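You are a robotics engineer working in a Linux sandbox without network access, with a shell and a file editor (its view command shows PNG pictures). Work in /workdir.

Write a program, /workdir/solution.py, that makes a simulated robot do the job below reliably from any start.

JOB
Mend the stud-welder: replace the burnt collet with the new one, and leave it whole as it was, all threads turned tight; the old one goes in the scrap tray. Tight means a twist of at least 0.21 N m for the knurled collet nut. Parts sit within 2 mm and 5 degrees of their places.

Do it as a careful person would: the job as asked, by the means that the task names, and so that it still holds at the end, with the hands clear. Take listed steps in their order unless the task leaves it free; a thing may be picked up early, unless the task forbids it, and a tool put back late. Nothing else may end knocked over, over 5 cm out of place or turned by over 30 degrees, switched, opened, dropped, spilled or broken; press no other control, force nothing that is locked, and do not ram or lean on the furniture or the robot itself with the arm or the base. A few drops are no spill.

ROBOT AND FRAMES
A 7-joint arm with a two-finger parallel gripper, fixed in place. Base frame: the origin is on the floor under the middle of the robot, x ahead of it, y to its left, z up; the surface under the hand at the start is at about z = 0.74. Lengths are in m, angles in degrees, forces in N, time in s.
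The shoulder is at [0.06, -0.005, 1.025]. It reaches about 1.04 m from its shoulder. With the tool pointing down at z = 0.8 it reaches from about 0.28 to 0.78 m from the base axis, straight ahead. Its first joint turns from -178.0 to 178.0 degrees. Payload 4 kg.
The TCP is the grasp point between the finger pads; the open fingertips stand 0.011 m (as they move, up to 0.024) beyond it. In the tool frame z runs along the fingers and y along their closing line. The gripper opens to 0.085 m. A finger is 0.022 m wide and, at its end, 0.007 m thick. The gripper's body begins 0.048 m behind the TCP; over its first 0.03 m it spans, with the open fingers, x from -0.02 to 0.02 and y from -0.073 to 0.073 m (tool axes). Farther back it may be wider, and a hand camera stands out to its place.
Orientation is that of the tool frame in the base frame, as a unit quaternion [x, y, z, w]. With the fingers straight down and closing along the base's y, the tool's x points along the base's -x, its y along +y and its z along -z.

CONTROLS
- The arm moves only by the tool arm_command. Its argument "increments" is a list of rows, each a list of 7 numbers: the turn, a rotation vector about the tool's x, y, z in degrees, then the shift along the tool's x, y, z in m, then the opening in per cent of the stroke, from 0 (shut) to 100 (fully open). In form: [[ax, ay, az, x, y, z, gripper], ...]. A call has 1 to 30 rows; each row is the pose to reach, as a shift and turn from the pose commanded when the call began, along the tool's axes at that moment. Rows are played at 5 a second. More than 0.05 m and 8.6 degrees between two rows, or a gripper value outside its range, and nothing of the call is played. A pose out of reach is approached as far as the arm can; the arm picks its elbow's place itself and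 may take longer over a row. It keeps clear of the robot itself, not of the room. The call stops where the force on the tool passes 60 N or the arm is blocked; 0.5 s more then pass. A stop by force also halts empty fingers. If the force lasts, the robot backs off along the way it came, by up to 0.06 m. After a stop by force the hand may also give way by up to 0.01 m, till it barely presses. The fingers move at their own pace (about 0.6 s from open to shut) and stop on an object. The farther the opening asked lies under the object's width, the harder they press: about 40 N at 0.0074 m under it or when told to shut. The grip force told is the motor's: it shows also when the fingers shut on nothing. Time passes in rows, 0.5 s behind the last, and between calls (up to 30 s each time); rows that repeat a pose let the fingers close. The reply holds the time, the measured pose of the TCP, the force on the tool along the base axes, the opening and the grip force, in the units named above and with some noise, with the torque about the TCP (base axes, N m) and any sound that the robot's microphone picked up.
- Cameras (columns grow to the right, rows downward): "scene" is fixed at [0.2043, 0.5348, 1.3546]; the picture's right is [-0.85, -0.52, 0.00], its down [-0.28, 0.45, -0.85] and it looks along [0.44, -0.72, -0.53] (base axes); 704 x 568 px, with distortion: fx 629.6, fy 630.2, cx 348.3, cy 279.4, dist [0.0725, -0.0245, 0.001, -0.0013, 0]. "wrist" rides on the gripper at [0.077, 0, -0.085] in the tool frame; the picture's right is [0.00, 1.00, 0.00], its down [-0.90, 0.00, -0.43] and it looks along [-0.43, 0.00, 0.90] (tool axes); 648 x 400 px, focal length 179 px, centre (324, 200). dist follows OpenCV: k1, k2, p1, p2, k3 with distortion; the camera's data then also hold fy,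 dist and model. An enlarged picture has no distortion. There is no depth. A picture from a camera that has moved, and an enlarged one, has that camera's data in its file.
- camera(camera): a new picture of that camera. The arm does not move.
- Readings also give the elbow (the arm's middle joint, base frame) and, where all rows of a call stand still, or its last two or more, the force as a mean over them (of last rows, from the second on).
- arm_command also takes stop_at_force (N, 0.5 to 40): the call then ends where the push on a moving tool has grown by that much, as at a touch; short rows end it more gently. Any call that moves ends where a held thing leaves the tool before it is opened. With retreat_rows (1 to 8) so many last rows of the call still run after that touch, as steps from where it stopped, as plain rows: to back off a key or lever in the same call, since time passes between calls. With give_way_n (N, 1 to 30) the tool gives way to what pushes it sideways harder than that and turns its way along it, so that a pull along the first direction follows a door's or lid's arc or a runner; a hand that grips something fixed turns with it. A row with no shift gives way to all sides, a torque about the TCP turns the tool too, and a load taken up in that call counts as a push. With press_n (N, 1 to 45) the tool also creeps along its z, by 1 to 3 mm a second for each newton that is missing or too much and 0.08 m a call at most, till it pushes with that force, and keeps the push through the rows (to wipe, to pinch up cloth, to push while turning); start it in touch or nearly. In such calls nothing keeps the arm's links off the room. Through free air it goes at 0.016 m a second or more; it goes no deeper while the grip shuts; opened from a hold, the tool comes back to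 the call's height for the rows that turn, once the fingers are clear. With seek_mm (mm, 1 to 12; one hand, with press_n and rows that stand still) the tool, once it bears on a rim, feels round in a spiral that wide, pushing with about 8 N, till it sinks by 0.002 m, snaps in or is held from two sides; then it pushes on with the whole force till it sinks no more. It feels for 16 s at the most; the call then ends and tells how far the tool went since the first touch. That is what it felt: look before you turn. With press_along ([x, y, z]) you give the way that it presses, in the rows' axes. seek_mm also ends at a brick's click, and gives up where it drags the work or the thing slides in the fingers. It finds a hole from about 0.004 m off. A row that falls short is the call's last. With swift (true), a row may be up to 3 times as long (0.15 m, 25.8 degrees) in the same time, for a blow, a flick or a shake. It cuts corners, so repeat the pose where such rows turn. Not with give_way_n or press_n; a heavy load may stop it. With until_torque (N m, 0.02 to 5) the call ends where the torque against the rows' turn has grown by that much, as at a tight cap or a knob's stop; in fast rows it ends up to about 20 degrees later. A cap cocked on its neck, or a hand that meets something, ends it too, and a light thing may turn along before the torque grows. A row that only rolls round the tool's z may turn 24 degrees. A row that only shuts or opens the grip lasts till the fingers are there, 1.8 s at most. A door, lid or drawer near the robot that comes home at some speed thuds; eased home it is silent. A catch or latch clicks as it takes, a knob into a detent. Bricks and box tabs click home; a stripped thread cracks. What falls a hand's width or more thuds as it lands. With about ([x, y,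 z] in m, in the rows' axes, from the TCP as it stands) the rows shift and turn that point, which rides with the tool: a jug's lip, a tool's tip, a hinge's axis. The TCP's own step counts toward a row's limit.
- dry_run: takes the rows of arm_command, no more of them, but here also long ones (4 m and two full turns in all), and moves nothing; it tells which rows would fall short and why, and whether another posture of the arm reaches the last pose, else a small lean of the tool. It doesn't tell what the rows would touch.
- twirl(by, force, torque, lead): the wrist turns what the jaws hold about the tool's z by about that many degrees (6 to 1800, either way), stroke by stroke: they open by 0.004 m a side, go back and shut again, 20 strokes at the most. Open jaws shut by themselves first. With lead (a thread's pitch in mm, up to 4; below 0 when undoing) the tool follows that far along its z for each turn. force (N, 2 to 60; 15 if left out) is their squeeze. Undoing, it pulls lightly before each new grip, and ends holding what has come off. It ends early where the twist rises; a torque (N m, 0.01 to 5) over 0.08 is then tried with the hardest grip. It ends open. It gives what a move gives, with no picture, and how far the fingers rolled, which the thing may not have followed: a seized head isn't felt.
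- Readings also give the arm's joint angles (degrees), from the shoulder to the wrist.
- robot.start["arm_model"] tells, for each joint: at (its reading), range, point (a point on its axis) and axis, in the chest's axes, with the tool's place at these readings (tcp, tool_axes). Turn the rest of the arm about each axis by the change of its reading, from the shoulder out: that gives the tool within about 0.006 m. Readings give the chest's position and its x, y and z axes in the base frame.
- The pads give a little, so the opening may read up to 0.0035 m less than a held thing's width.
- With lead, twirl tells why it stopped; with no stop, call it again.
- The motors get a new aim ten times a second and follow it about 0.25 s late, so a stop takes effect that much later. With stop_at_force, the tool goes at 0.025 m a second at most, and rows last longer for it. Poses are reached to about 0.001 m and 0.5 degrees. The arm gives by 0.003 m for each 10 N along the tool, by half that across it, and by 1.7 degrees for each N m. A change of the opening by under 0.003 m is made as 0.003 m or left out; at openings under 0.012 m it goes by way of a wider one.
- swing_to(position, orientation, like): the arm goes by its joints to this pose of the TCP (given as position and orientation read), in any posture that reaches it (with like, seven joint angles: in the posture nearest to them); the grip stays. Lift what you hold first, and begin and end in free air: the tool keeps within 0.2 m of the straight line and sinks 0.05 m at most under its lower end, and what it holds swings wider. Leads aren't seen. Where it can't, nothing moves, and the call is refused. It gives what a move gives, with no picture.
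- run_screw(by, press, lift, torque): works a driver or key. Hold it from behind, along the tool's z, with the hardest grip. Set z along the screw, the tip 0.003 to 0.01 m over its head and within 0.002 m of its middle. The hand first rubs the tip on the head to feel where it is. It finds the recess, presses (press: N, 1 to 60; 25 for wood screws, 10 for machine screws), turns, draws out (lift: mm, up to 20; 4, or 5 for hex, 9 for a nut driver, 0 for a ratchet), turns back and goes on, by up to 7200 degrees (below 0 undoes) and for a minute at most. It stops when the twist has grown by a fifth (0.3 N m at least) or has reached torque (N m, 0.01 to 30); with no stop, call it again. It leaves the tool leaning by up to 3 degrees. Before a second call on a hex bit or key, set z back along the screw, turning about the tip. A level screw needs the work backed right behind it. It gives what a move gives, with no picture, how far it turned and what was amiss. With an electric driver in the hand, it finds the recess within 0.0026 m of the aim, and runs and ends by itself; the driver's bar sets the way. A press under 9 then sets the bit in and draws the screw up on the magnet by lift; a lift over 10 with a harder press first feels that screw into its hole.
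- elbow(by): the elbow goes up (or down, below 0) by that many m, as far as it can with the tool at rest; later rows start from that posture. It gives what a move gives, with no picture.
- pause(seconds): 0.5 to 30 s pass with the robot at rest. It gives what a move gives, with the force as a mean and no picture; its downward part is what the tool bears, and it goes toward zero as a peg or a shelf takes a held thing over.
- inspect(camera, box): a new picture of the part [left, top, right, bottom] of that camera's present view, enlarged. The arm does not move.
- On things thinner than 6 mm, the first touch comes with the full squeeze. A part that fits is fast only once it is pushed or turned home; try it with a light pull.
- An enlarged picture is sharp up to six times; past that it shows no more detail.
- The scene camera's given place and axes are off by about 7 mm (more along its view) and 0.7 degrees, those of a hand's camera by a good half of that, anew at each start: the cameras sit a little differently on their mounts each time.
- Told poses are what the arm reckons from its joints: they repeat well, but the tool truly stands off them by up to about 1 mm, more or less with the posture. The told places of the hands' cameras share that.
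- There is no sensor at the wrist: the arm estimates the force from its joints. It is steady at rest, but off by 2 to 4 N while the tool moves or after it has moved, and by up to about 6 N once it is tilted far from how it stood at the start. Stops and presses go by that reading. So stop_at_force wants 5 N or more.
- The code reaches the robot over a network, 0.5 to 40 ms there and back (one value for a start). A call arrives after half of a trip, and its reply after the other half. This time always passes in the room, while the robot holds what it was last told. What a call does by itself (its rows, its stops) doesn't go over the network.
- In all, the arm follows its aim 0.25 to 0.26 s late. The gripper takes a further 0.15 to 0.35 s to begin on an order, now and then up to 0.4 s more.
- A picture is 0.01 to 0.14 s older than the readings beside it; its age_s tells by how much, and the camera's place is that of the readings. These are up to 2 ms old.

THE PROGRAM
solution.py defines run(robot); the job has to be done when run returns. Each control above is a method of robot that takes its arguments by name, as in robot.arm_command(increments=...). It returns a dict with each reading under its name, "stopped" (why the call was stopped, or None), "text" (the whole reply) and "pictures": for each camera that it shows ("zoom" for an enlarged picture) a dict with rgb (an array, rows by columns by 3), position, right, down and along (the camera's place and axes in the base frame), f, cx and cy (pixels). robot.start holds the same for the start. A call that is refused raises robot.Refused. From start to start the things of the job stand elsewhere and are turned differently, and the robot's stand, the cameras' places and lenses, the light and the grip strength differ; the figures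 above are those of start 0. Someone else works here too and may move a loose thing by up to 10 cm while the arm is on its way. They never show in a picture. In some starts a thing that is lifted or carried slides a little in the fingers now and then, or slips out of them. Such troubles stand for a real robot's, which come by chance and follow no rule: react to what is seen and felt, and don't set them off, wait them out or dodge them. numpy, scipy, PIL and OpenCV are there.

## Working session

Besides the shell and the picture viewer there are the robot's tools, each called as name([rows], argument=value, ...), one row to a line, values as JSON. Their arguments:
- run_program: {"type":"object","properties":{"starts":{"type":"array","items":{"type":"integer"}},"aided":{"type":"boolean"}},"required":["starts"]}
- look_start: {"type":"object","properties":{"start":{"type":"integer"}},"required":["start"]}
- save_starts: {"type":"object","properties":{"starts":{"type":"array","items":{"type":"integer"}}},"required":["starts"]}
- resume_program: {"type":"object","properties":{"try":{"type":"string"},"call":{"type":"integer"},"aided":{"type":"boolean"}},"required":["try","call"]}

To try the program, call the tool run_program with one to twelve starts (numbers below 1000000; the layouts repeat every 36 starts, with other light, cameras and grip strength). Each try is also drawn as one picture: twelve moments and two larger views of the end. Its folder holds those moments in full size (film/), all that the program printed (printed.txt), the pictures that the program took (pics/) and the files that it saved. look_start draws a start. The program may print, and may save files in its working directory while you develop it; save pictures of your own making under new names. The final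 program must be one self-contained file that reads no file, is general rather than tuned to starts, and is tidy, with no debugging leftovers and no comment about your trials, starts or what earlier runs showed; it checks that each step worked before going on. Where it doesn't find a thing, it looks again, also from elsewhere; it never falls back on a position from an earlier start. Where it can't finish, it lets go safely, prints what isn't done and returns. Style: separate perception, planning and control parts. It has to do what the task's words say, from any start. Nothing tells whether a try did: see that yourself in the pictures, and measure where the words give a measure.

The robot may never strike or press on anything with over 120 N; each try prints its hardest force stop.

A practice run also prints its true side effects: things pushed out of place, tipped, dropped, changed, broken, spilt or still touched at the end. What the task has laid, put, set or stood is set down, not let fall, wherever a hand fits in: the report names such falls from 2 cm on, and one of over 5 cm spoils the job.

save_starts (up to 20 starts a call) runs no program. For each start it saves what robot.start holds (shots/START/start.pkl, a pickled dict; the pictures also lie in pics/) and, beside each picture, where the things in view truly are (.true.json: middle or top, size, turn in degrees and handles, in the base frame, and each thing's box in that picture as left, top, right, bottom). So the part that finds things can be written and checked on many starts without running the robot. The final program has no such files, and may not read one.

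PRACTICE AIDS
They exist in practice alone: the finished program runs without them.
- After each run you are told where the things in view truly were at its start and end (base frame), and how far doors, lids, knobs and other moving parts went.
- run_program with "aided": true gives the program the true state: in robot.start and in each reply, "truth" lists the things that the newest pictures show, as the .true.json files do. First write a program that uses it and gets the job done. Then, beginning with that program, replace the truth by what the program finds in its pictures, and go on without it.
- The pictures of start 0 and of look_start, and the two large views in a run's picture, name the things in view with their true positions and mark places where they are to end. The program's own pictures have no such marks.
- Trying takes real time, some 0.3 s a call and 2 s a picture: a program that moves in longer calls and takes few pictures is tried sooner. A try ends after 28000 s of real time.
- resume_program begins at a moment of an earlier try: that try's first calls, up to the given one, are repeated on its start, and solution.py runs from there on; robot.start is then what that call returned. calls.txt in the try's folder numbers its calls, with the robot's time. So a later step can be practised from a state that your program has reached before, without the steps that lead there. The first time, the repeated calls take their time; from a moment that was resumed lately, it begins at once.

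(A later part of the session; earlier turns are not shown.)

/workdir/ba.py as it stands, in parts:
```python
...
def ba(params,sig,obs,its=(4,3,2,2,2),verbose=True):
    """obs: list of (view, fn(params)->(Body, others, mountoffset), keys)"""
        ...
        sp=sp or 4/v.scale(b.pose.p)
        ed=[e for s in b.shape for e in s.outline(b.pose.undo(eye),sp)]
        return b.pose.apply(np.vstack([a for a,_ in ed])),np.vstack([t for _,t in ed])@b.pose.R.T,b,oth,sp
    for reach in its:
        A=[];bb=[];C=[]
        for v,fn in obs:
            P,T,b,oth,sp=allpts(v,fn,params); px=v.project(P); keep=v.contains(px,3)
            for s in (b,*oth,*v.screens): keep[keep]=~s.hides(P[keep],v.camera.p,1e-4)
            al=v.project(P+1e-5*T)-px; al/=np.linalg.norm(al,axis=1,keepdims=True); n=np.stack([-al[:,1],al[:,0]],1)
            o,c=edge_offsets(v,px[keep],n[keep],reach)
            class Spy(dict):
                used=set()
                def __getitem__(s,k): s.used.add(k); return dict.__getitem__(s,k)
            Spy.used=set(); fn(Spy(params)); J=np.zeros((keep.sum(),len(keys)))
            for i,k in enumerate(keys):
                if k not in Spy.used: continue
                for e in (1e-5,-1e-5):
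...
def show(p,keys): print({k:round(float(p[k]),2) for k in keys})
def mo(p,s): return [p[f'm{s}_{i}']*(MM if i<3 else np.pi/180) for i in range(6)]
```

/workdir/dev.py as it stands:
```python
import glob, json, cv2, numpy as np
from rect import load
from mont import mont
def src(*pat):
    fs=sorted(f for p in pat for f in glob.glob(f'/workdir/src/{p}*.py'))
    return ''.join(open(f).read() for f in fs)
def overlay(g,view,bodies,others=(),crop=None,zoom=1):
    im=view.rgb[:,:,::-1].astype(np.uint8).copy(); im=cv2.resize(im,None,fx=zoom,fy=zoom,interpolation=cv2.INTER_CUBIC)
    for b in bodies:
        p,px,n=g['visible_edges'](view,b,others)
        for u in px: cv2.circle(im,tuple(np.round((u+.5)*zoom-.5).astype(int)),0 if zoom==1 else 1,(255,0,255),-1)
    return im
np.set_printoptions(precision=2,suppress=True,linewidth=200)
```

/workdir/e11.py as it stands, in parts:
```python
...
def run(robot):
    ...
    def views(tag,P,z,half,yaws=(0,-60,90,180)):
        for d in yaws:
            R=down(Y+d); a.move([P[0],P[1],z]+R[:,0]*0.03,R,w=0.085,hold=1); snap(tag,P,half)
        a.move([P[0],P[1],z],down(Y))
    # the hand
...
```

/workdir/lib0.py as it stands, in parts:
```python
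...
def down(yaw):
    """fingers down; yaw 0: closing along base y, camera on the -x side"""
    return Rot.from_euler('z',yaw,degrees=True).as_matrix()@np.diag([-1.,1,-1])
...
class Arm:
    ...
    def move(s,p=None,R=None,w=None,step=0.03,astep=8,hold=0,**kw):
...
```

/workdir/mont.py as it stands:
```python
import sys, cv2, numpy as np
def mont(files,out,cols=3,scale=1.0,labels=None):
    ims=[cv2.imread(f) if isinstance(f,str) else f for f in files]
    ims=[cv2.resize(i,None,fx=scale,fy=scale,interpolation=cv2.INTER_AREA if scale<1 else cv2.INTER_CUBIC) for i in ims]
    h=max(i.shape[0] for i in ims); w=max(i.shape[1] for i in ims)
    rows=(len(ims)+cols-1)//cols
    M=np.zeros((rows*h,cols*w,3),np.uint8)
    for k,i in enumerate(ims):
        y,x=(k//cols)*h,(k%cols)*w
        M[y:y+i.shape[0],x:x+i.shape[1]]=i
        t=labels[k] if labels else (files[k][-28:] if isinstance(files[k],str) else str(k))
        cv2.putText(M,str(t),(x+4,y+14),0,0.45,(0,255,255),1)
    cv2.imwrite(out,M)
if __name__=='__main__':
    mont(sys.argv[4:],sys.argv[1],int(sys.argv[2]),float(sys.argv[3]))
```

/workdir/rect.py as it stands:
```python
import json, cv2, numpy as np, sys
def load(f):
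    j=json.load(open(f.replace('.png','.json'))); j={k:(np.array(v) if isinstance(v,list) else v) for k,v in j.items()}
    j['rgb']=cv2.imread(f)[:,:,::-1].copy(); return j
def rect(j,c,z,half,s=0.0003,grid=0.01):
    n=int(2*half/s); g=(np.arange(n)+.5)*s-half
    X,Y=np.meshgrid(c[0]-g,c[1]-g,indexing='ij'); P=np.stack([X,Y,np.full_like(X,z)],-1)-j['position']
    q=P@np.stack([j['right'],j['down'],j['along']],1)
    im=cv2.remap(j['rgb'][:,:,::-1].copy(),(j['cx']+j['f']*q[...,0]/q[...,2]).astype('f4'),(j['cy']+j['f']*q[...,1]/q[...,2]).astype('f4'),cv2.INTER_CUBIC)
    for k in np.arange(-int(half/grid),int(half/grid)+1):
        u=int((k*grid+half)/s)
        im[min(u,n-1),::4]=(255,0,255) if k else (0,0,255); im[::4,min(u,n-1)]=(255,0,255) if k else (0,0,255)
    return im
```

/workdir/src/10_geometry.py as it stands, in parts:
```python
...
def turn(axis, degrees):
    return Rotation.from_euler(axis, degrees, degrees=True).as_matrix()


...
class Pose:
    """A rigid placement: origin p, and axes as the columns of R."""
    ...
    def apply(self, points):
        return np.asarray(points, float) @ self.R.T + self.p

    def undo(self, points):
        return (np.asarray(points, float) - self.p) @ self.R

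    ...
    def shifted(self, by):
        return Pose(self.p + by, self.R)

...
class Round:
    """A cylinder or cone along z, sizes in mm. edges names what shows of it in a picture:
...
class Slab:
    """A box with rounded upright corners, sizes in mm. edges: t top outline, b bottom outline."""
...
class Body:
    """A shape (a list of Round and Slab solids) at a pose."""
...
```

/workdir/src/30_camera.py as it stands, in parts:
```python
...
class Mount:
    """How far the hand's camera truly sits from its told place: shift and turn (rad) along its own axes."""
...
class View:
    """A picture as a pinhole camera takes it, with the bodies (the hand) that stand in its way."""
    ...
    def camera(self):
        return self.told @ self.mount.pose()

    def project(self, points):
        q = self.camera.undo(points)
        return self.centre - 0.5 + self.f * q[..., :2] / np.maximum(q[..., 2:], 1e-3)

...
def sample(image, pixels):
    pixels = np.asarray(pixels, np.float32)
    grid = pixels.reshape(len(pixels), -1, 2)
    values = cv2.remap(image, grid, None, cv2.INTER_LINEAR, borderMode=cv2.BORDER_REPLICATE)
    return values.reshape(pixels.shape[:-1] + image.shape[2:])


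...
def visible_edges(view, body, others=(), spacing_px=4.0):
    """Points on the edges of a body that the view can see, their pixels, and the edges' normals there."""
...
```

run_program(starts=[0], aided=true)

```text
start 0: the program crashed; ended at 340 s after 203 calls; force stops 0; side effects: none; picture: runs/020_start0/film.png
truly, at the start (base frame, m): new collet middle [0.56, -0.008, 0.771], turned 169.0 degrees; white spatter guard middle [0.59, -0.23, 0.841], turned -90.0 degrees; knurled collet nut middle [0.59, -0.23, 0.835], turned -90.0 degrees; gun foot middle [0.59, -0.23, 0.876], turned -90.0 degrees; scrap top [0.59, 0.16, 0.744], turned -90.0 degrees
truly, at the end (base frame, m): new collet middle [0.56, -0.008, 0.771], turned 169.0 degrees; white spatter guard middle [0.59, -0.23, 0.841], turned -90.0 degrees; knurled collet nut middle [0.59, -0.23, 0.835], turned -90.0 degrees; gun foot middle [0.4, -0.4, 0.754], turned -90.0 degrees; burnt collet middle [0.59, -0.23, 0.845], turned -90.0 degrees; scrap top [0.59, 0.16, 0.744], turned -90.0 degrees; leaflet middle [0.92, 0.029, 0.873], turned -75.0 degrees; scrap tray middle [0.59, 0.16, 0.752], turned -90.0 degrees
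put            t=61.5 p=[ 0.3999 -0.4003  0.7638] d=[0. 0. 0.] yaw=90.0 tilt=[-0.2  0. ] F=[-1.3  1.4 -0.8] T=[ 0.06 -0.01 -0.1 ] w=38.0 gf=39.8 st=stopped in row 13: the force on the tool changed by as much as was asked; the commanded pose now lies on the row's line, as far along as the tool got
put            t=108.4 p=[ 0.4303 -0.2294  0.7639] d=[0. 0. 0.] yaw=16.2 tilt=[ 0.1 -0.1] F=[-0.3  1.  -0.4] T=[ 0.02 -0.01 -0.14] w=0.0 gf=32.3 st=stopped in row 13: the force on the tool changed by as much as was asked; the commanded pose now lies on the row's line, as far along as the tool got
put            t=249.0 p=[0.5194 0.0324 0.7832] d=[189.4 262.4  25.7] yaw=-16.1 tilt=[ 0.8 -0.9] F=[ 0.4  1.3 -0.4] T=[-0.17  0.26 -0.06] w=19.5 gf=0.1 st=None
put            t=300.0 p=[ 0.6062 -0.0969  0.8133] d=[176.2  13.1  29.3] yaw=-16.2 tilt=[ 0.7 -0.7] F=[ 0.6  0.1 -0.6] T=[ 0.22  0.11 -0.05] w=0.0 gf=27.1 st=None
Traceback (most recent call last):
  File "solution.py", line 100, in run
    C=np.array(truth(robot.start,'new collet')['centre']); a.move([*C[:2],0.93]); views('new',C,0.86,0.04,(0,-60,180))
                                                                                  ~~~~~^^^^^^^^^^^^^^^^^^^^^^^^^^^^^^^
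  File "solution.py", line 68, in views
    R=down(Y+d); a.move([P[0],P[1],z]+R[:,0]*0.03,R,w=0.085,hold=1); snap(tag,P,half)
                                                                     ~~~~^^^^^^^^^^^^
  File "solution.py", line 64, in snap
    z=a.zoom(P,half,cam); r=a.zr
  File "solution.py", line 49, in zoom
    r=s.robot.inspect(camera=cam,box=box); s.zr=r
Refused: -83 is not a number from 0 to 400
```

```bash
cd /workdir; python3 - <<'EOF'
import pickle,numpy as np,json
np.set_printoptions(precision=4,suppress=True,linewidth=200)
s=pickle.load(open('shots/0/start.pkl','rb'))
print([k for k in s]); print(s['arm_model'])
for n in range(20):
    s=pickle.load(open(f'shots/{n}/start.pkl','rb'))
    T={}
    for c in('scene','wrist'):
        j=json.load(open(f'shots/{n}/pics/000_{c}.true.json'))
        for t in (j if isinstance(j,list) else j.get('things',[])): T[t['name']]=t
    f=T.get('gun foot'); c=T.get('new collet')
    print(n,np.array(s['chest position']),np.array(s['position']),'foot',f and (f['centre'][:2],f['yaw']),'collet',c and c['centre'])
EOF
```

```text
['stopped', 'text', 'time', 'position', 'orientation', 'ft_force', 'ft_torque', 'grip_width', 'grasp_force', 'joint angles', 'elbow', 'chest position', 'chest axes', 'pictures', 'arm_model']
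{'at': [-4.82, 12.89, 24.15, 83.28, -5.26, 84.95, -151.08], 'range': [[-175.0, 175.0], [-126.0, 126.0], [-175.0, 175.0], [2.0, 145.0], [-175.0, 175.0], [-117.0, 117.0], [-175.0, 175.0]], 'point': [[0.06, 0.0, -0.1284], [0.0595, -0.0054, 0.0], [0.1058, -0.0157, 0.2051], [0.1556, -0.014, 0.4096], [0.3404, -0.1088, 0.3906], [0.4328, -0.1596, 0.3813], [0.4329, -0.1594, 0.2138]], 'axis': [[0.0, 0.0, 1.0], [0.0841, 0.9965, 0.0], [-0.2223, 0.0188, -0.9748], [0.4741, 0.8757, -0.0913], [-0.8721, 0.4813, 0.0881], [0.4832, 0.8755, 0.0001], [0.0, -0.0001, 1.0]], 'slides': [False, False, False, False, False, False, False], 'tcp': [0.4329, -0.1594, 0.0718], 'tool_axes': [[-1.0, -0.0004, 0.0], [-0.0004, 1.0, 0.0001], [0.0, 0.0001, -1.0]]}
0 [-0.0001 -0.0001  1.0249] [ 0.4329 -0.1593  1.0966] foot ([0.59, -0.23], -90.0) collet [0.56, -0.008, 0.771]
1 [-0.0002  0.0001  1.0246] [ 0.4509 -0.0884  1.1073] foot ([0.64, -0.28], -90.0) collet [0.543, -0.02, 0.767]
2 [-0.     -0.0001  1.0249] [0.4883 0.0529 1.0885] foot ([0.69, -0.23], -90.0) collet [0.59, -0.224, 0.767]
3 [0.0001 0.     1.0247] [ 0.4392 -0.1359  1.1019] foot ([0.69, -0.13], -90.0) collet [0.761, 0.061, 0.767]
4 [-0.0001  0.      1.0249] [0.3385 0.2484 1.1003] foot ([0.64, -0.08], -90.0) collet [0.572, 0.003, 0.767]
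5 [ 0.     -0.      1.0249] [ 0.4128 -0.2033  1.1229] foot ([0.59, -0.08], -90.0) collet [0.618, 0.054, 0.767]
6 [-0.      0.0001  1.0248] [ 0.4206 -0.1862  1.1364] foot ([0.59, -0.13], -90.0) collet [0.47, -0.014, 0.767]
7 [-0.      0.0002  1.0249] [0.3436 0.1546 1.1453] foot ([0.64, -0.23], -90.0) collet [0.826, -0.182, 0.767]
8 [-0.      0.0002  1.0248] [ 0.2655 -0.266   1.1416] foot ([0.59, -0.13], -90.0) collet [0.648, 0.055, 0.767]
9 [-0.0001  0.      1.0249] [ 0.4437 -0.03    1.0968] foot ([0.64, -0.13], -90.0) collet [0.47, -0.12, 0.767]
10 [-0.0001  0.      1.0248] [0.4592 0.026  1.1034] foot ([0.69, -0.18], -90.0) collet [0.605, -0.07, 0.767]
11 [-0.0001 -0.0001  1.0249] [0.4024 0.1921 1.1061] foot ([0.64, -0.28], -90.0) collet [0.637, -0.059, 0.767]
12 [0.0001 0.0001 1.0248] [ 0.4562 -0.1542  1.0627] foot ([0.255, -0.58], -135.0) collet [0.44, -0.67, 0.767]
13 [-0.0001 -0.0001  1.0248] [ 0.4533 -0.0772  1.1198] foot ([0.59, -0.18], -90.0) collet [0.651, 0.035, 0.767]
14 [ 0.0001 -0.      1.0247] [ 0.4338 -0.2018  1.11  ] foot ([0.59, -0.13], -90.0) collet [0.55, 0.128, 0.771]
15 [0.0001 0.     1.0249] [0.4901 0.2356 1.0892] foot ([0.64, -0.28], -90.0) collet [0.724, -0.269, 0.767]
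16 [ 0.     -0.0002  1.0248] [ 0.3531 -0.2949  1.0538] foot ([0.64, -0.23], -90.0) collet [0.577, -0.043, 0.767]
17 [0.     0.0001 1.0248] [0.4764 0.0217 1.1024] foot ([0.64, -0.08], -90.0) collet [0.747, 0.019, 0.767]
18 [ 0.0003 -0.0002  1.0248] [0.4239 0.1781 1.049 ] foot ([0.59, -0.18], -90.0) collet [0.672, -0.033, 0.767]
19 [-0.0001  0.0001  1.0248] [0.4481 0.1036 1.0573] foot ([0.59, -0.28], -90.0) collet [0.607, -0.143, 0.767]
```

```bash
cd /workdir; python3 mont.py v/a.png 4 0.62 shots/{1,2,4,6,7,8,9,10,12,13,16,19}/pics/000_wrist.png runs/017_start{0,3,12,15}/pics/002_wrist.png
```

```text
[ WARN:0@0.123] global loadsave.cpp:275 findDecoder imread_('runs/017_start15/pics/002_wrist.png'): can't open/read file: check file path/integrity
Traceback (most recent call last):
  File "/workdir/mont.py", line 15, in <module>
    mont(sys.argv[4:],sys.argv[1],int(sys.argv[2]),float(sys.argv[3]))
    ~~~~^^^^^^^^^^^^^^^^^^^^^^^^^^^^^^^^^^^^^^^^^^^^^^^^^^^^^^^^^^^^^^
  File "/workdir/mont.py", line 4, in mont
    ims=[cv2.resize(i,None,fx=scale,fy=scale,interpolation=cv2.INTER_AREA if scale<1 else cv2.INTER_CUBIC) for i in ims]
         ~~~~~~~~~~^^^^^^^^^^^^^^^^^^^^^^^^^^^^^^^^^^^^^^^^^^^^^^^^^^^^^^^^^^^^^^^^^^^^^^^^^^^^^^^^^^^^^^^
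cv2.error: OpenCV(4.12.0) /io/opencv/modules/imgproc/src/resize.cpp:4208: error: (-215:Assertion failed) !ssize.empty() in function 'resize'
```

View /workdir/v/a.png

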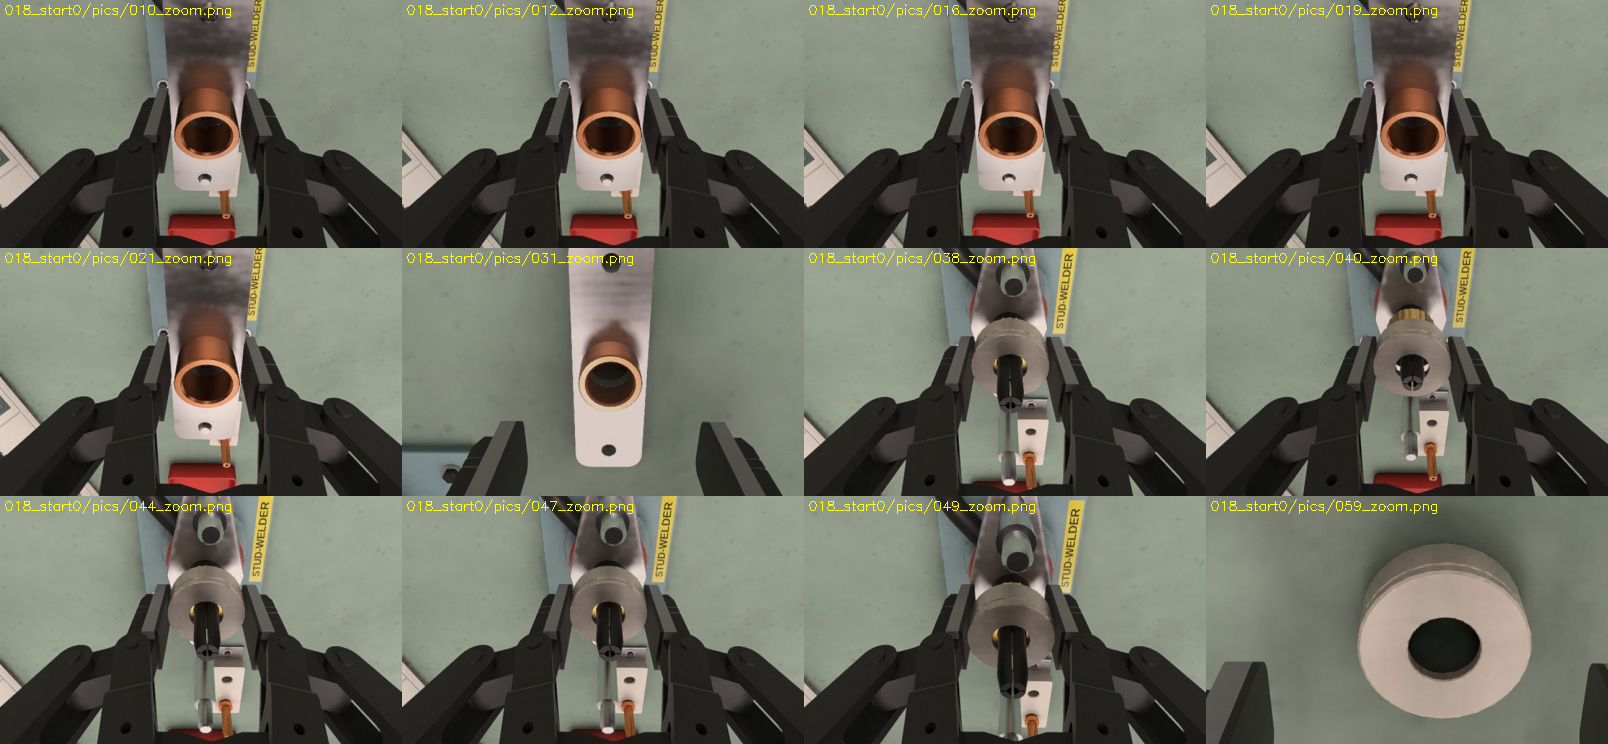

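```bash
cd /workdir; python3 - <<'EOF'
s=open('e11.py').read()
s=s.replace("R=down(Y+d); a.move(","R=down(Y+d)\n            if d==180 and 90 not in yaws: a.move(R=down(Y+70))\n            a.move(").replace("        a.move([P[0],P[1],z],down(Y))","        a.move([P[0],P[1],z],down(Y+60)); a.move(R=down(Y))")
open('e11.py','w').write(s)
EOF
cat lib0.py e11.py > solution.py;  python3 mont.py v/a.png 4 0.62 shots/{1,2,4,6,7,8,9,10,12,13,16,19}/pics/000_wrist.png runs/017_start{0,3,12}/pics/00[23]_wrist.png
```

```text
(no output)
```

run_program(starts=[0], aided=true)

```text
start 0: the program ran to its end; ended at 408 s after 243 calls; force stops 0; side effects: none; picture: runs/021_start0/film.png
truly, at the start (base frame, m): new collet middle [0.56, -0.008, 0.771], turned 169.0 degrees; white spatter guard middle [0.59, -0.23, 0.841], turned -90.0 degrees; knurled collet nut middle [0.59, -0.23, 0.835], turned -90.0 degrees; gun foot middle [0.59, -0.23, 0.876], turned -90.0 degrees; scrap top [0.59, 0.16, 0.744], turned -90.0 degrees
truly, at the end (base frame, m): new collet middle [0.59, -0.23, 0.845], turned 169.0 degrees; white spatter guard middle [0.428, -0.231, 0.748], turned -80.0 degrees; knurled collet nut middle [0.33, -0.23, 0.75], turned 78.0 degrees; gun foot middle [0.4, -0.4, 0.754], turned -90.0 degrees; burnt collet middle [0.431, -0.11, 0.767], turned -90.0 degrees; scrap top [0.59, 0.16, 0.744], turned -90.0 degrees; leaflet middle [0.92, 0.029, 0.873], turned -75.0 degrees; scrap tray middle [0.59, 0.16, 0.752], turned -90.0 degrees
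put            t=62.4 p=[ 0.4005 -0.3998  0.7637] d=[0. 0. 0.] yaw=89.8 tilt=[0.  0.2] F=[-0.8  0.1  0.2] T=[ 0.27  0.11 -0.04] w=38.0 gf=39.1 st=stopped in row 13: the force on the tool changed by as much as was asked; the commanded pose now lies on the row's line, as far along as the tool got
put            t=112.8 p=[ 0.4289 -0.2302  0.7627] d=[0. 0. 0.] yaw=90.2 tilt=[ 0. -0.] F=[0.7 1.2 0. ] T=[-0.03  0.18  0.04] w=39.5 gf=37.9 st=stopped in row 14: the force on the tool changed by as much as was asked; the commanded pose now lies on the row's line, as far along as the tool got
put            t=262.3 p=[ 0.3301 -0.2292  0.7671] d=[0. 0. 0.] yaw=90.2 tilt=[ 0.  -0.3] F=[-1.1  0.9  0. ] T=[0.   0.03 0.  ] w=31.2 gf=40.4 st=stopped in row 13: the force on the tool changed by as much as was asked; the commanded pose now lies on the row's line, as far along as the tool got
put            t=317.4 p=[ 0.4303 -0.1113  0.7937] d=[0. 0. 0.] yaw=89.7 tilt=[0.1 0.2] F=[-0.5  0.4 -0.6] T=[0.27 0.13 0.03] w=12.0 gf=39.7 st=stopped in row 13: the force on the tool changed by as much as was asked; the commanded pose now lies on the row's line, as far along as the tool got
in             t=392.2 p=[ 0.5901 -0.2289  0.8716] d=[0. 0. 0.] yaw=90.2 tilt=[0.1 0.1] F=[-1.3  1.   1.4] T=[0.16 0.03 0.05] w=11.7 gf=39.5 st=stopped in row 15: the force on the tool changed by as much as was asked; the commanded pose now lies on the row's line, as far along as the tool got
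press          t=394.5 p=[ 0.5902 -0.229   0.8715] d=[0. 0. 0.] yaw=90.2 tilt=[0.2 0. ] F=[-2.9  2.2  9.3] T=[0.14 0.1  0.04] w=11.7 gf=39.3 st=None
None [0.59, -0.23, 0.845]
press          t=396.8 p=[ 0.5903 -0.229   0.8715] d=[0. 0. 0.] yaw=90.2 tilt=[ 0.2 -0.1] F=[-5.3  3.9 19. ] T=[0.16 0.17 0.07] w=11.7 gf=40.0 st=None
None [0.59, -0.23, 0.845]
```

View /workdir/v/a.png

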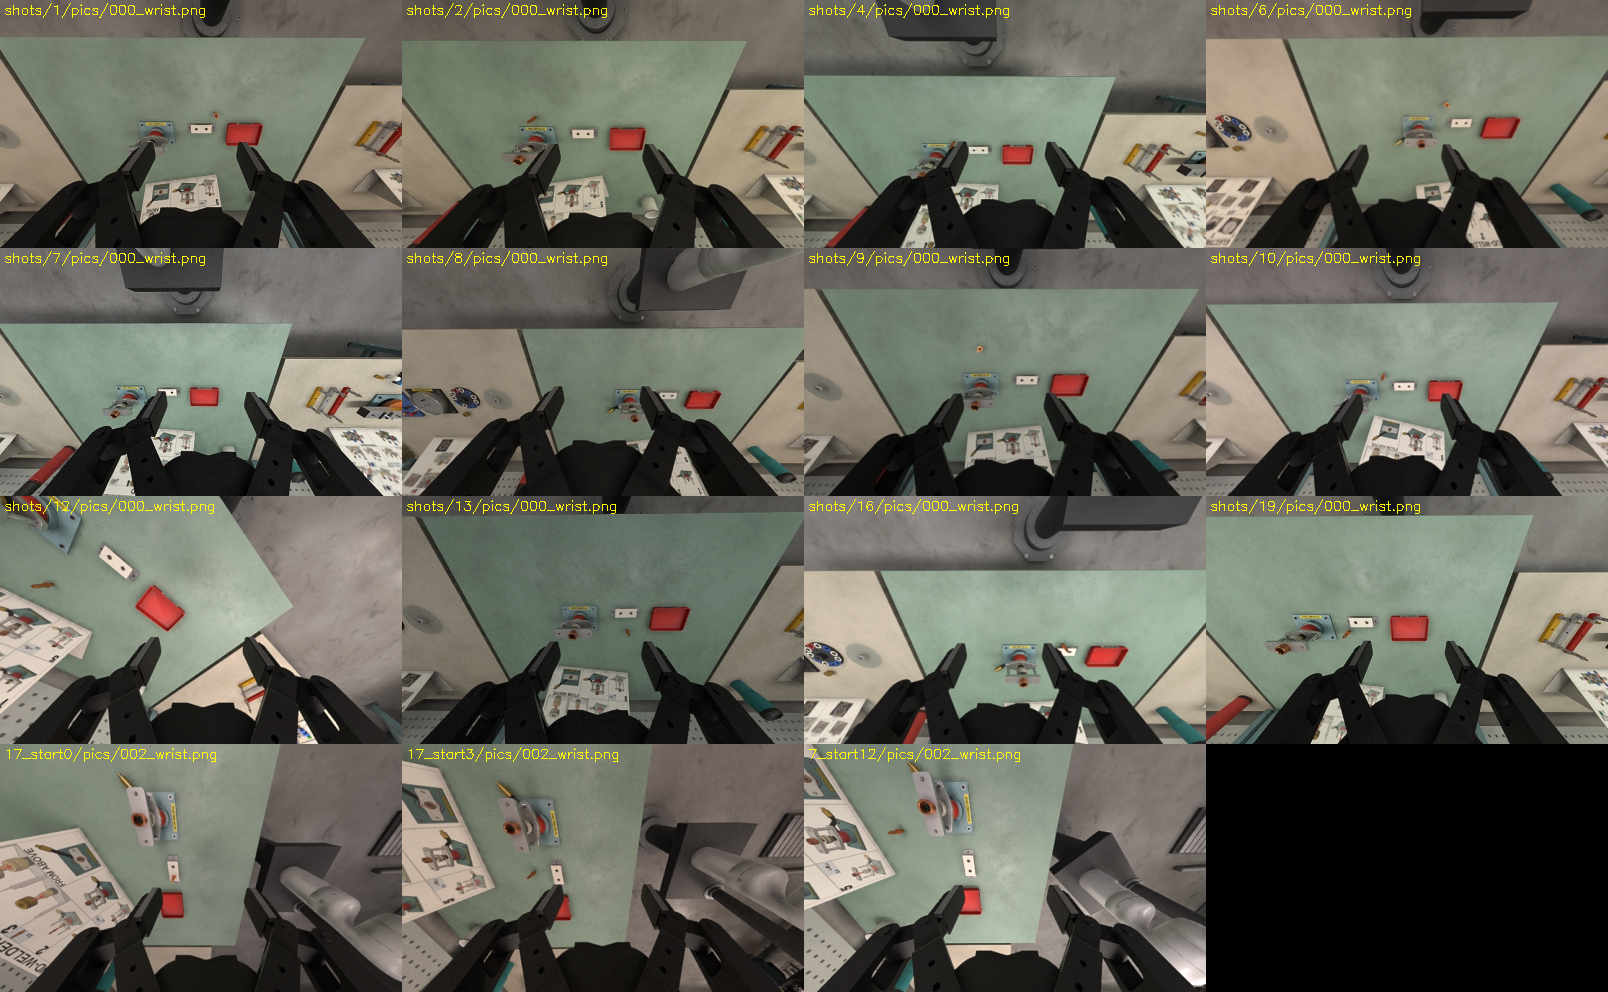

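```bash
cd /workdir; ls runs/021_start0; cat > t.py <<'EOF'
from dev import *
import pickle
exec(src('00','10','30'))
D=pickle.load(open('runs/021_start0/D.pkl','rb')); pickle.dump(D,open('D.pkl','wb'))
print([(i,d['tag']) for i,d in enumerate(D)]); print(D[0]['keys'],list(D[0]['pic']),D[1]['keys'])
ims=[]
for d in D:
    if d['tag']!='hand': continue
    v=View(d['pic']); T=Pose(d['p'],d['R']); e=T.undo(v.camera.p); print(e,d['w'])
    side=abs(e[1])>abs(e[0]); s=0.0005
    a=np.arange(-.13,.13,s); z=np.arange(-.2,.04,s); A,Zz=np.meshgrid(a,z)
    P=np.stack([A,0*A,Zz],-1) if side else np.stack([0*A,A,Zz],-1)
    im=sample(v.rgb,v.project(T.apply(P)))[:,:,::-1]; im=(255*(im/255)**.6).astype(np.uint8).copy()
    im[::40,::3]=(255,0,255); im[::3,20::40]=(255,0,255); im[400,:]=(0,0,255); im[:,260]=(0,0,255)
    ims.append(im)
mont(ims,'v/a.png',3)
EOF
python3 t.py
```

```text
D.pkl
calls.txt
film
film.png
pics
printed.txt
solution.py
[(0, 'hand'), (1, 'handw'), (2, 'hand'), (3, 'handw'), (4, 'hand'), (5, 'handw'), (6, 'hand'), (7, 'handw'), (8, 'hand'), (9, 'stage4'), (10, 'stage4'), (11, 'stage4'), (12, 'stage4'), (13, 'held foot'), (14, 'foot'), (15, 'foot'), (16, 'foot'), (17, 'stage3'), (18, 'stage3'), (19, 'stage3'), (20, 'stage3'), (21, 'held guard'), (22, 'guard'), (23, 'guard'), (24, 'stage2'), (25, 'stage2'), (26, 'stage2'), (27, 'stage2'), (28, 'held nut'), (29, 'nut'), (30, 'nut'), (31, 'nut'), (32, 'stage1'), (33, 'stage1'), (34, 'stage1'), (35, 'stage1'), (36, 'held burnt'), (37, 'burnt'), (38, 'burnt'), (39, 'burnt'), (40, 'stage0'), (41, 'stage0'), (42, 'stage0'), (43, 'stage0'), (44, 'new'), (45, 'new'), (46, 'new'), (47, 'held new'), (48, 'over new'), (49, 'stage1n'), (50, 'stage1n')]
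['stopped', 'text', '2.02 times; it has an f, cx and cy of its own', 'truth', 'pictures'] ['position', 'right', 'down', 'along', 'f', 'cx', 'cy', 'age_s', 'rgb'] ['stopped', 'text', 'taken', 'truth', 'pictures']
[-0.49  0.08 -0.35] 0.0853
[-0.49  0.08 -0.35] 0.0601
[-0.49  0.08 -0.35] 0.04
[-0.49  0.08 -0.35] 0.012
[ 0.08  0.49 -0.35] 0.04
```

View /workdir/v/a.png

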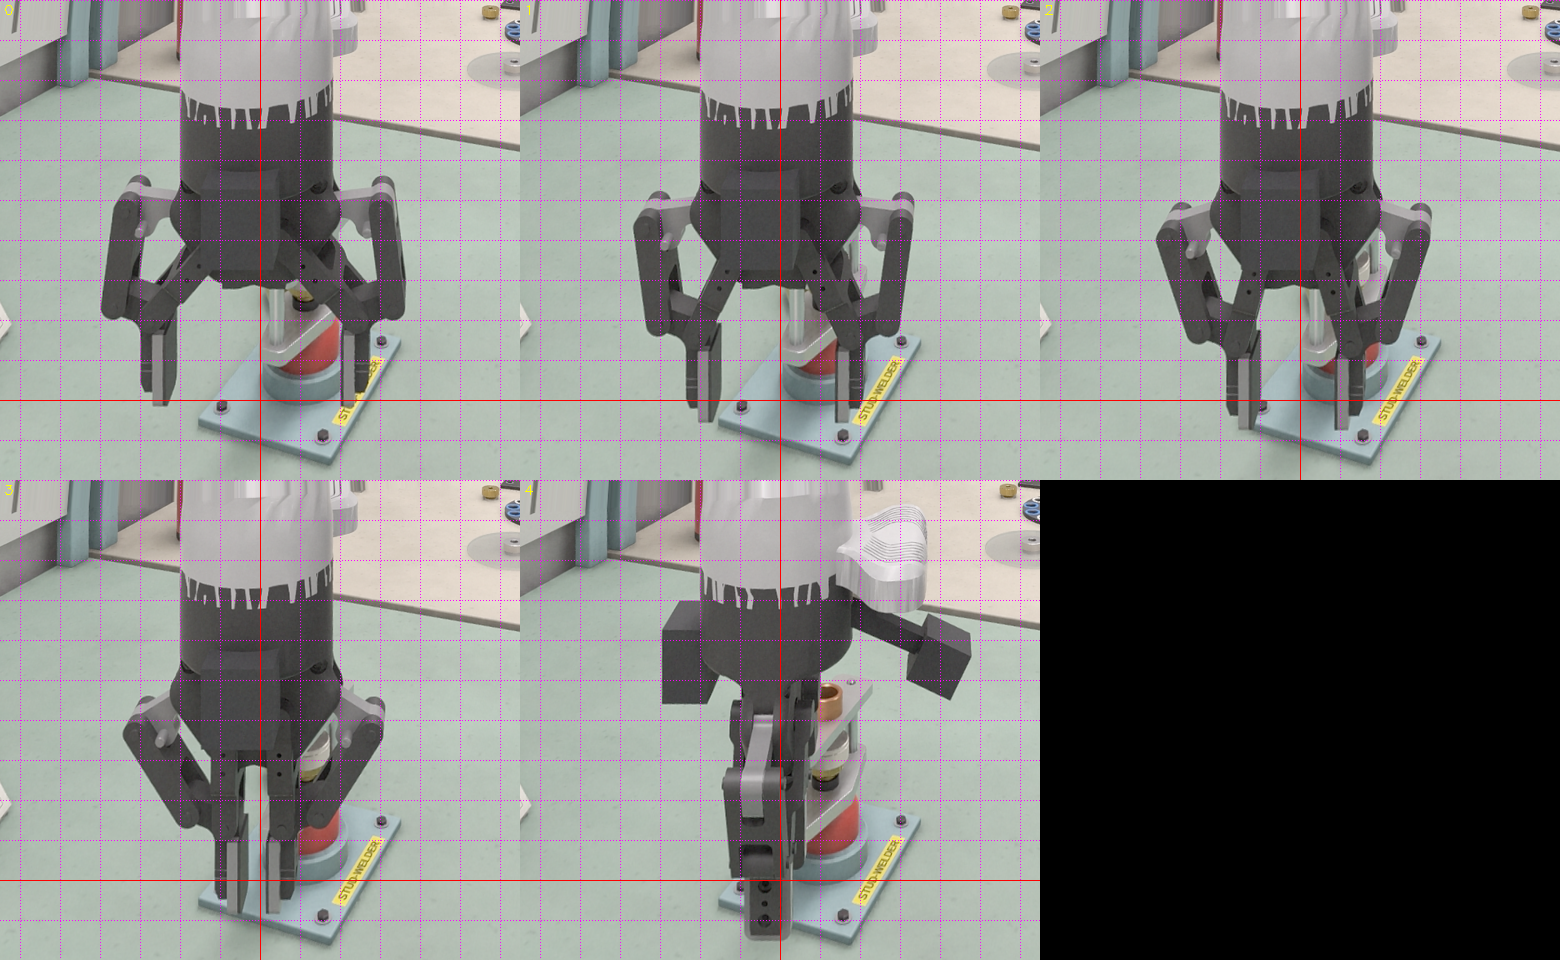

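```bash
cd /workdir; cat > dims2.py <<'EOF'
from ba import *
import pickle
D=pickle.load(open('D.pkl','rb')); c2=pickle.load(open('cal2.pkl','rb'))
def tip(w): return np.interp(w,[0,20,40,60,85],[24,24,22.5,19,11])
def fingers(w):
    w=w/MM; t=tip(w); out=[]
    for s in(-1,1):
        out+=[Slab(22,7,t-37.5,t,at=(0,s*(w/2+3.5))),Slab(16,8,t-45,t-5,at=(0,s*(w/2+10))),Slab(39,34,t-62,t-43,at=(0,s*(w/2+17)))]
    return out
def collet(d): return [Round(d['c_sr'],0,d['c_f0'],edges='bs'),Round(d['c_fr'],d['c_f0'],d['c_f1'],edges='tbs'),Round(d['c_r'],d['c_f1'],d['c_k'],edges='s'),Round(d['c_r'],d['c_k'],54,top_radius=d['c_tr'],edges='ts')]
def nut(d): return [Round(d['n_r'],0,d['n_h']-3,edges='bs'),Round(d['n_tr'],d['n_h']-3,d['n_h'],bore=d['n_b'],edges='th')]
def guard(d): return [Round(d['g_r'],0,d['g_h']-3,edges='bs'),Round(d['g_tr'],d['g_h']-3,d['g_h'],bore=d['g_b'],edges='th')]
def foot(d): return [Slab(d['fx'],d['fy'],0,d['fz'],corner=d['fc']),Round(d['sr'],d['fz'],d['sz'],bore=d['sb'],edges='tsh')]+[Round(d['hr'],5,d['fz']+.01,at=(0,s*d['hy']),edges='t') for s in(-1,1)]
def welder(d):
    b=[Slab(d['bx'],d['by'],0,d['bz'],edges='t')]+[Round(d['wr'],5,d['wz'],at=(sx*d['wx'],sy*d['wy']),edges='t') for sx in(-1,1) for sy in (-1,1)]
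    b+=[Slab(d['lx'],d['ly'],0,d['lz'],at=(d['lc'],0),edges='t'),Round(38,6,24,edges=''),Round(33,24,62,edges=''),Slab(46,40,62,72,edges=''),Slab(28,126,62,72,edges='')]
    b+=[Round(12,72,82,edges=''),Round(d['s_r'],82,d['s_z'],bore=d['s_b'],edges='tsh')]
    for s in(-1,1): b+=[Round(d['l_r'],72,d['l_z'],at=(0,s*d['l_y']),edges='ts'),Round(d['p_r'],d['l_z'],d['p_z'],at=(0,s*d['l_y']),edges='ts')]
    return b
d={k:c2[k] for k in 'bx by bz wr wz wx wy lx ly lc lz fx fy fz fc sr sb hr hy sz'.split()}
d.update(c_sr=6,c_f0=15,c_f1=19,c_fr=9,c_r=6,c_k=48,c_tr=5,n_r=16,n_tr=15.8,n_h=20,n_b=7,g_r=20,g_tr=19.7,g_h=16,g_b=8,s_r=10,s_z=93,s_b=6.8,l_r=6.5,l_z=122,l_y=52,p_r=3.7,p_z=135,Zc=78,Zn=85,Zg=93,Zf=122.3)
dk=list(d); sig={k:.7 for k in d}; sig.update(fy=.02,Zc=.1,Zn=.1,Zg=.1,Zf=.2,n_h=.1,g_h=.1,c_f0=2,c_f1=2)
for i in range(6): d[f'm0_{i}']=c2[f'm0_{i}']; sig[f'm0_{i}']=2
for k,v in dict(x=589.45,y=-229.42,a=0,z=0).items(): d[k]=v; sig[k]=1
sig['z']=0.5
obs=[]; SH=dict(foot=foot,guard=guard,nut=nut,burnt=collet,new=collet); NM=dict(foot='gun foot',guard='white spatter guard',nut='knurled collet nut',burnt='burnt collet',new='new collet')
def stack(p,n):
    P=Pose([p['x']*MM,p['y']*MM,.74+p['z']*MM],turn('z',p['a']))
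    return [Body(welder(p),P)]+[Body(f(p),P.shifted(UP*p[z]*MM)) for f,z in((collet,'Zc'),(nut,'Zn'),(guard,'Zg'),(foot,'Zf'))[:n]]
idx={}
for i,e in enumerate(D):
    t=e['tag']
    if t.startswith('hand') or t.startswith('held') or t.startswith('over'): continue
    v=View(e['pic'],Mount(),[Body(fingers(e['w']),Pose(e['p'],e['R']))]); idx[i]=[]
    if t.startswith('stage'):
        n=int(t[5])
        for k in range(n+1):
            idx[i].append(len(obs)); obs.append((v,lambda p,n=n,k=k:(lambda S:(S[k],S[:k]+S[k+1:],mo(p,0)))(stack(p,n))))
    else:
        tr=[q for q in e['truth'] if q['name']==NM[t]][0]
        if t+'x' not in d:
            for a,val in zip('xyza',(tr['centre'][0]*1000-.5,tr['centre'][1]*1000+.5,4 if t=='new' else 0,0)): d[t+a]=val; sig[t+a]=dict(x=1.5,y=1.5,z=.3,a=1)[a]
        idx[i].append(len(obs)); obs.append((v,lambda p,t=t:(Body(SH[t](p),Pose([p[t+'x']*MM,p[t+'y']*MM,.74+(p['z']+p[t+'z'])*MM],turn('z',p[t+'a']))),[Body([Slab(60,60,0,17.5)],Pose([.56,-.008,.74]))] if t=='new' else [],mo(p,0))))
d=ba(d,sig,obs,(8,6,4,3,3,2,2)); show(d,dk); show(d,[k for k in d if k not in dk]); pickle.dump(d,open('cal3.pkl','wb'))
ims=[]
for i in (19,23,26,30,33,38,42,45,15):
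    im=None
    for k in idx[i]:
        v,fn=obs[k]; b,o,m=fn(d); v.mount.offset=np.array(m)
        if im is None: im=v.rgb[:,:,::-1].astype(np.uint8).copy()
        for u in visible_edges(v,b,o,6)[1]: cv2.circle(im,tuple(np.round(u).astype(int)),1,(255,0,255),-1)
    ims.append(im)
mont(ims,'v/a.png',3,.85)
EOF
time python3 dims2.py
```

```text
Traceback (most recent call last):
  File "/workdir/dims2.py", line 44, in <module>
    d=ba(d,sig,obs,(8,6,4,3,3,2,2)); show(d,dk); show(d,[k for k in d if k not in dk]); pickle.dump(d,open('cal3.pkl','wb'))
  File "/workdir/ba.py", line 17, in ba
    o,c=edge_offsets(v,px[keep],n[keep],reach)
        ~~~~~~~~~~~~^^^^^^^^^^^^^^^^^^^^^^^^^^
  File "<string>", line 297, in edge_offsets
  File "<string>", line 268, in sample
ValueError: cannot reshape array of size 0 into shape (0,newaxis,2)

real	0m0.432s
user	0m0.538s
sys	0m0.093s
```

View /workdir/v/a.png

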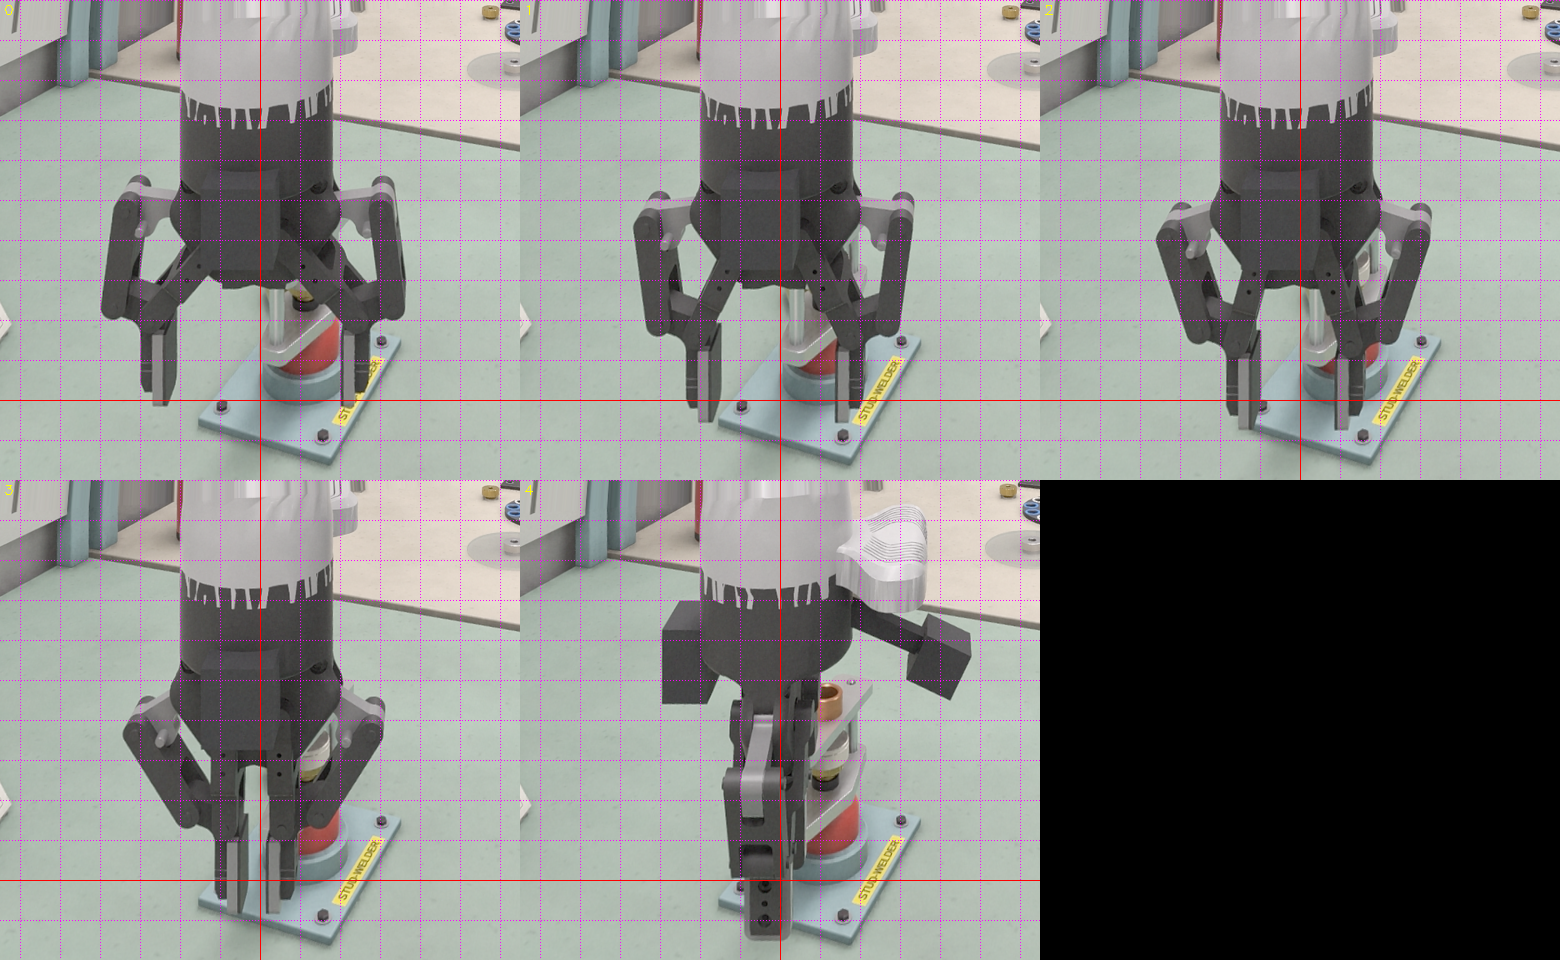

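```bash
cd /workdir; rm -f v/*.png; sed -i 's/            al=v.project(P+1e-5\*T)/            if keep.sum()==0: continue\n&/' ba.py; time python3 dims2.py
```

```text
support 0.74
{'bx': 118.68, 'by': 148.59, 'bz': 6.9, 'wr': 6.87, 'wz': 8.36, 'wx': 46.1, 'wy': 60.23, 'lx': 12.15, 'ly': 85.59, 'lc': -51.17, 'lz': 7.86, 'fx': 38.18, 'fy': 128.0, 'fz': 8.93, 'fc': 8.23, 'sr': 14.87, 'sb': 11.03, 'hr': 4.13, 'hy': 51.96, 'sz': 26.1, 'c_sr': 5.71, 'c_f0': 19.25, 'c_f1': 19.27, 'c_fr': 9.52, 'c_r': 5.89, 'c_k': 47.85, 'c_tr': 4.56, 'n_r': 15.76, 'n_tr': 14.62, 'n_h': 19.92, 'n_b': 6.72, 'g_r': 19.71, 'g_tr': 19.92, 'g_h': 15.76, 'g_b': 8.35, 's_r': 9.73, 's_z': 95.05, 's_b': 6.12, 'l_r': 5.93, 'l_z': 122.1, 'l_y': 51.95, 'p_r': 3.9, 'p_z': 135.31, 'Zc': 78.02, 'Zn': 84.95, 'Zg': 92.89, 'Zf': 122.36}
{'m0_0': -1.52, 'm0_1': 0.65, 'm0_2': 4.94, 'm0_3': -0.2, 'm0_4': -0.38, 'm0_5': 0.19, 'x': 589.58, 'y': -229.39, 'a': -0.56, 'z': -0.07, 'footx': 400.07, 'footy': -399.11, 'footz': 0.28, 'foota': -0.53, 'guardx': 427.86, 'guardy': -230.69, 'guardz': -0.06, 'guarda': 0.0, 'nutx': 329.74, 'nuty': -229.06, 'nutz': 0.41, 'nuta': 0.0, 'burntx': 430.25, 'burnty': -109.41, 'burntz': -0.15, 'burnta': 0.0, 'newx': 559.59, 'newy': -7.49, 'newz': 4.09, 'newa': 0.0}
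real	0m14.391s
user	0m15.228s
sys	0m0.244s
```

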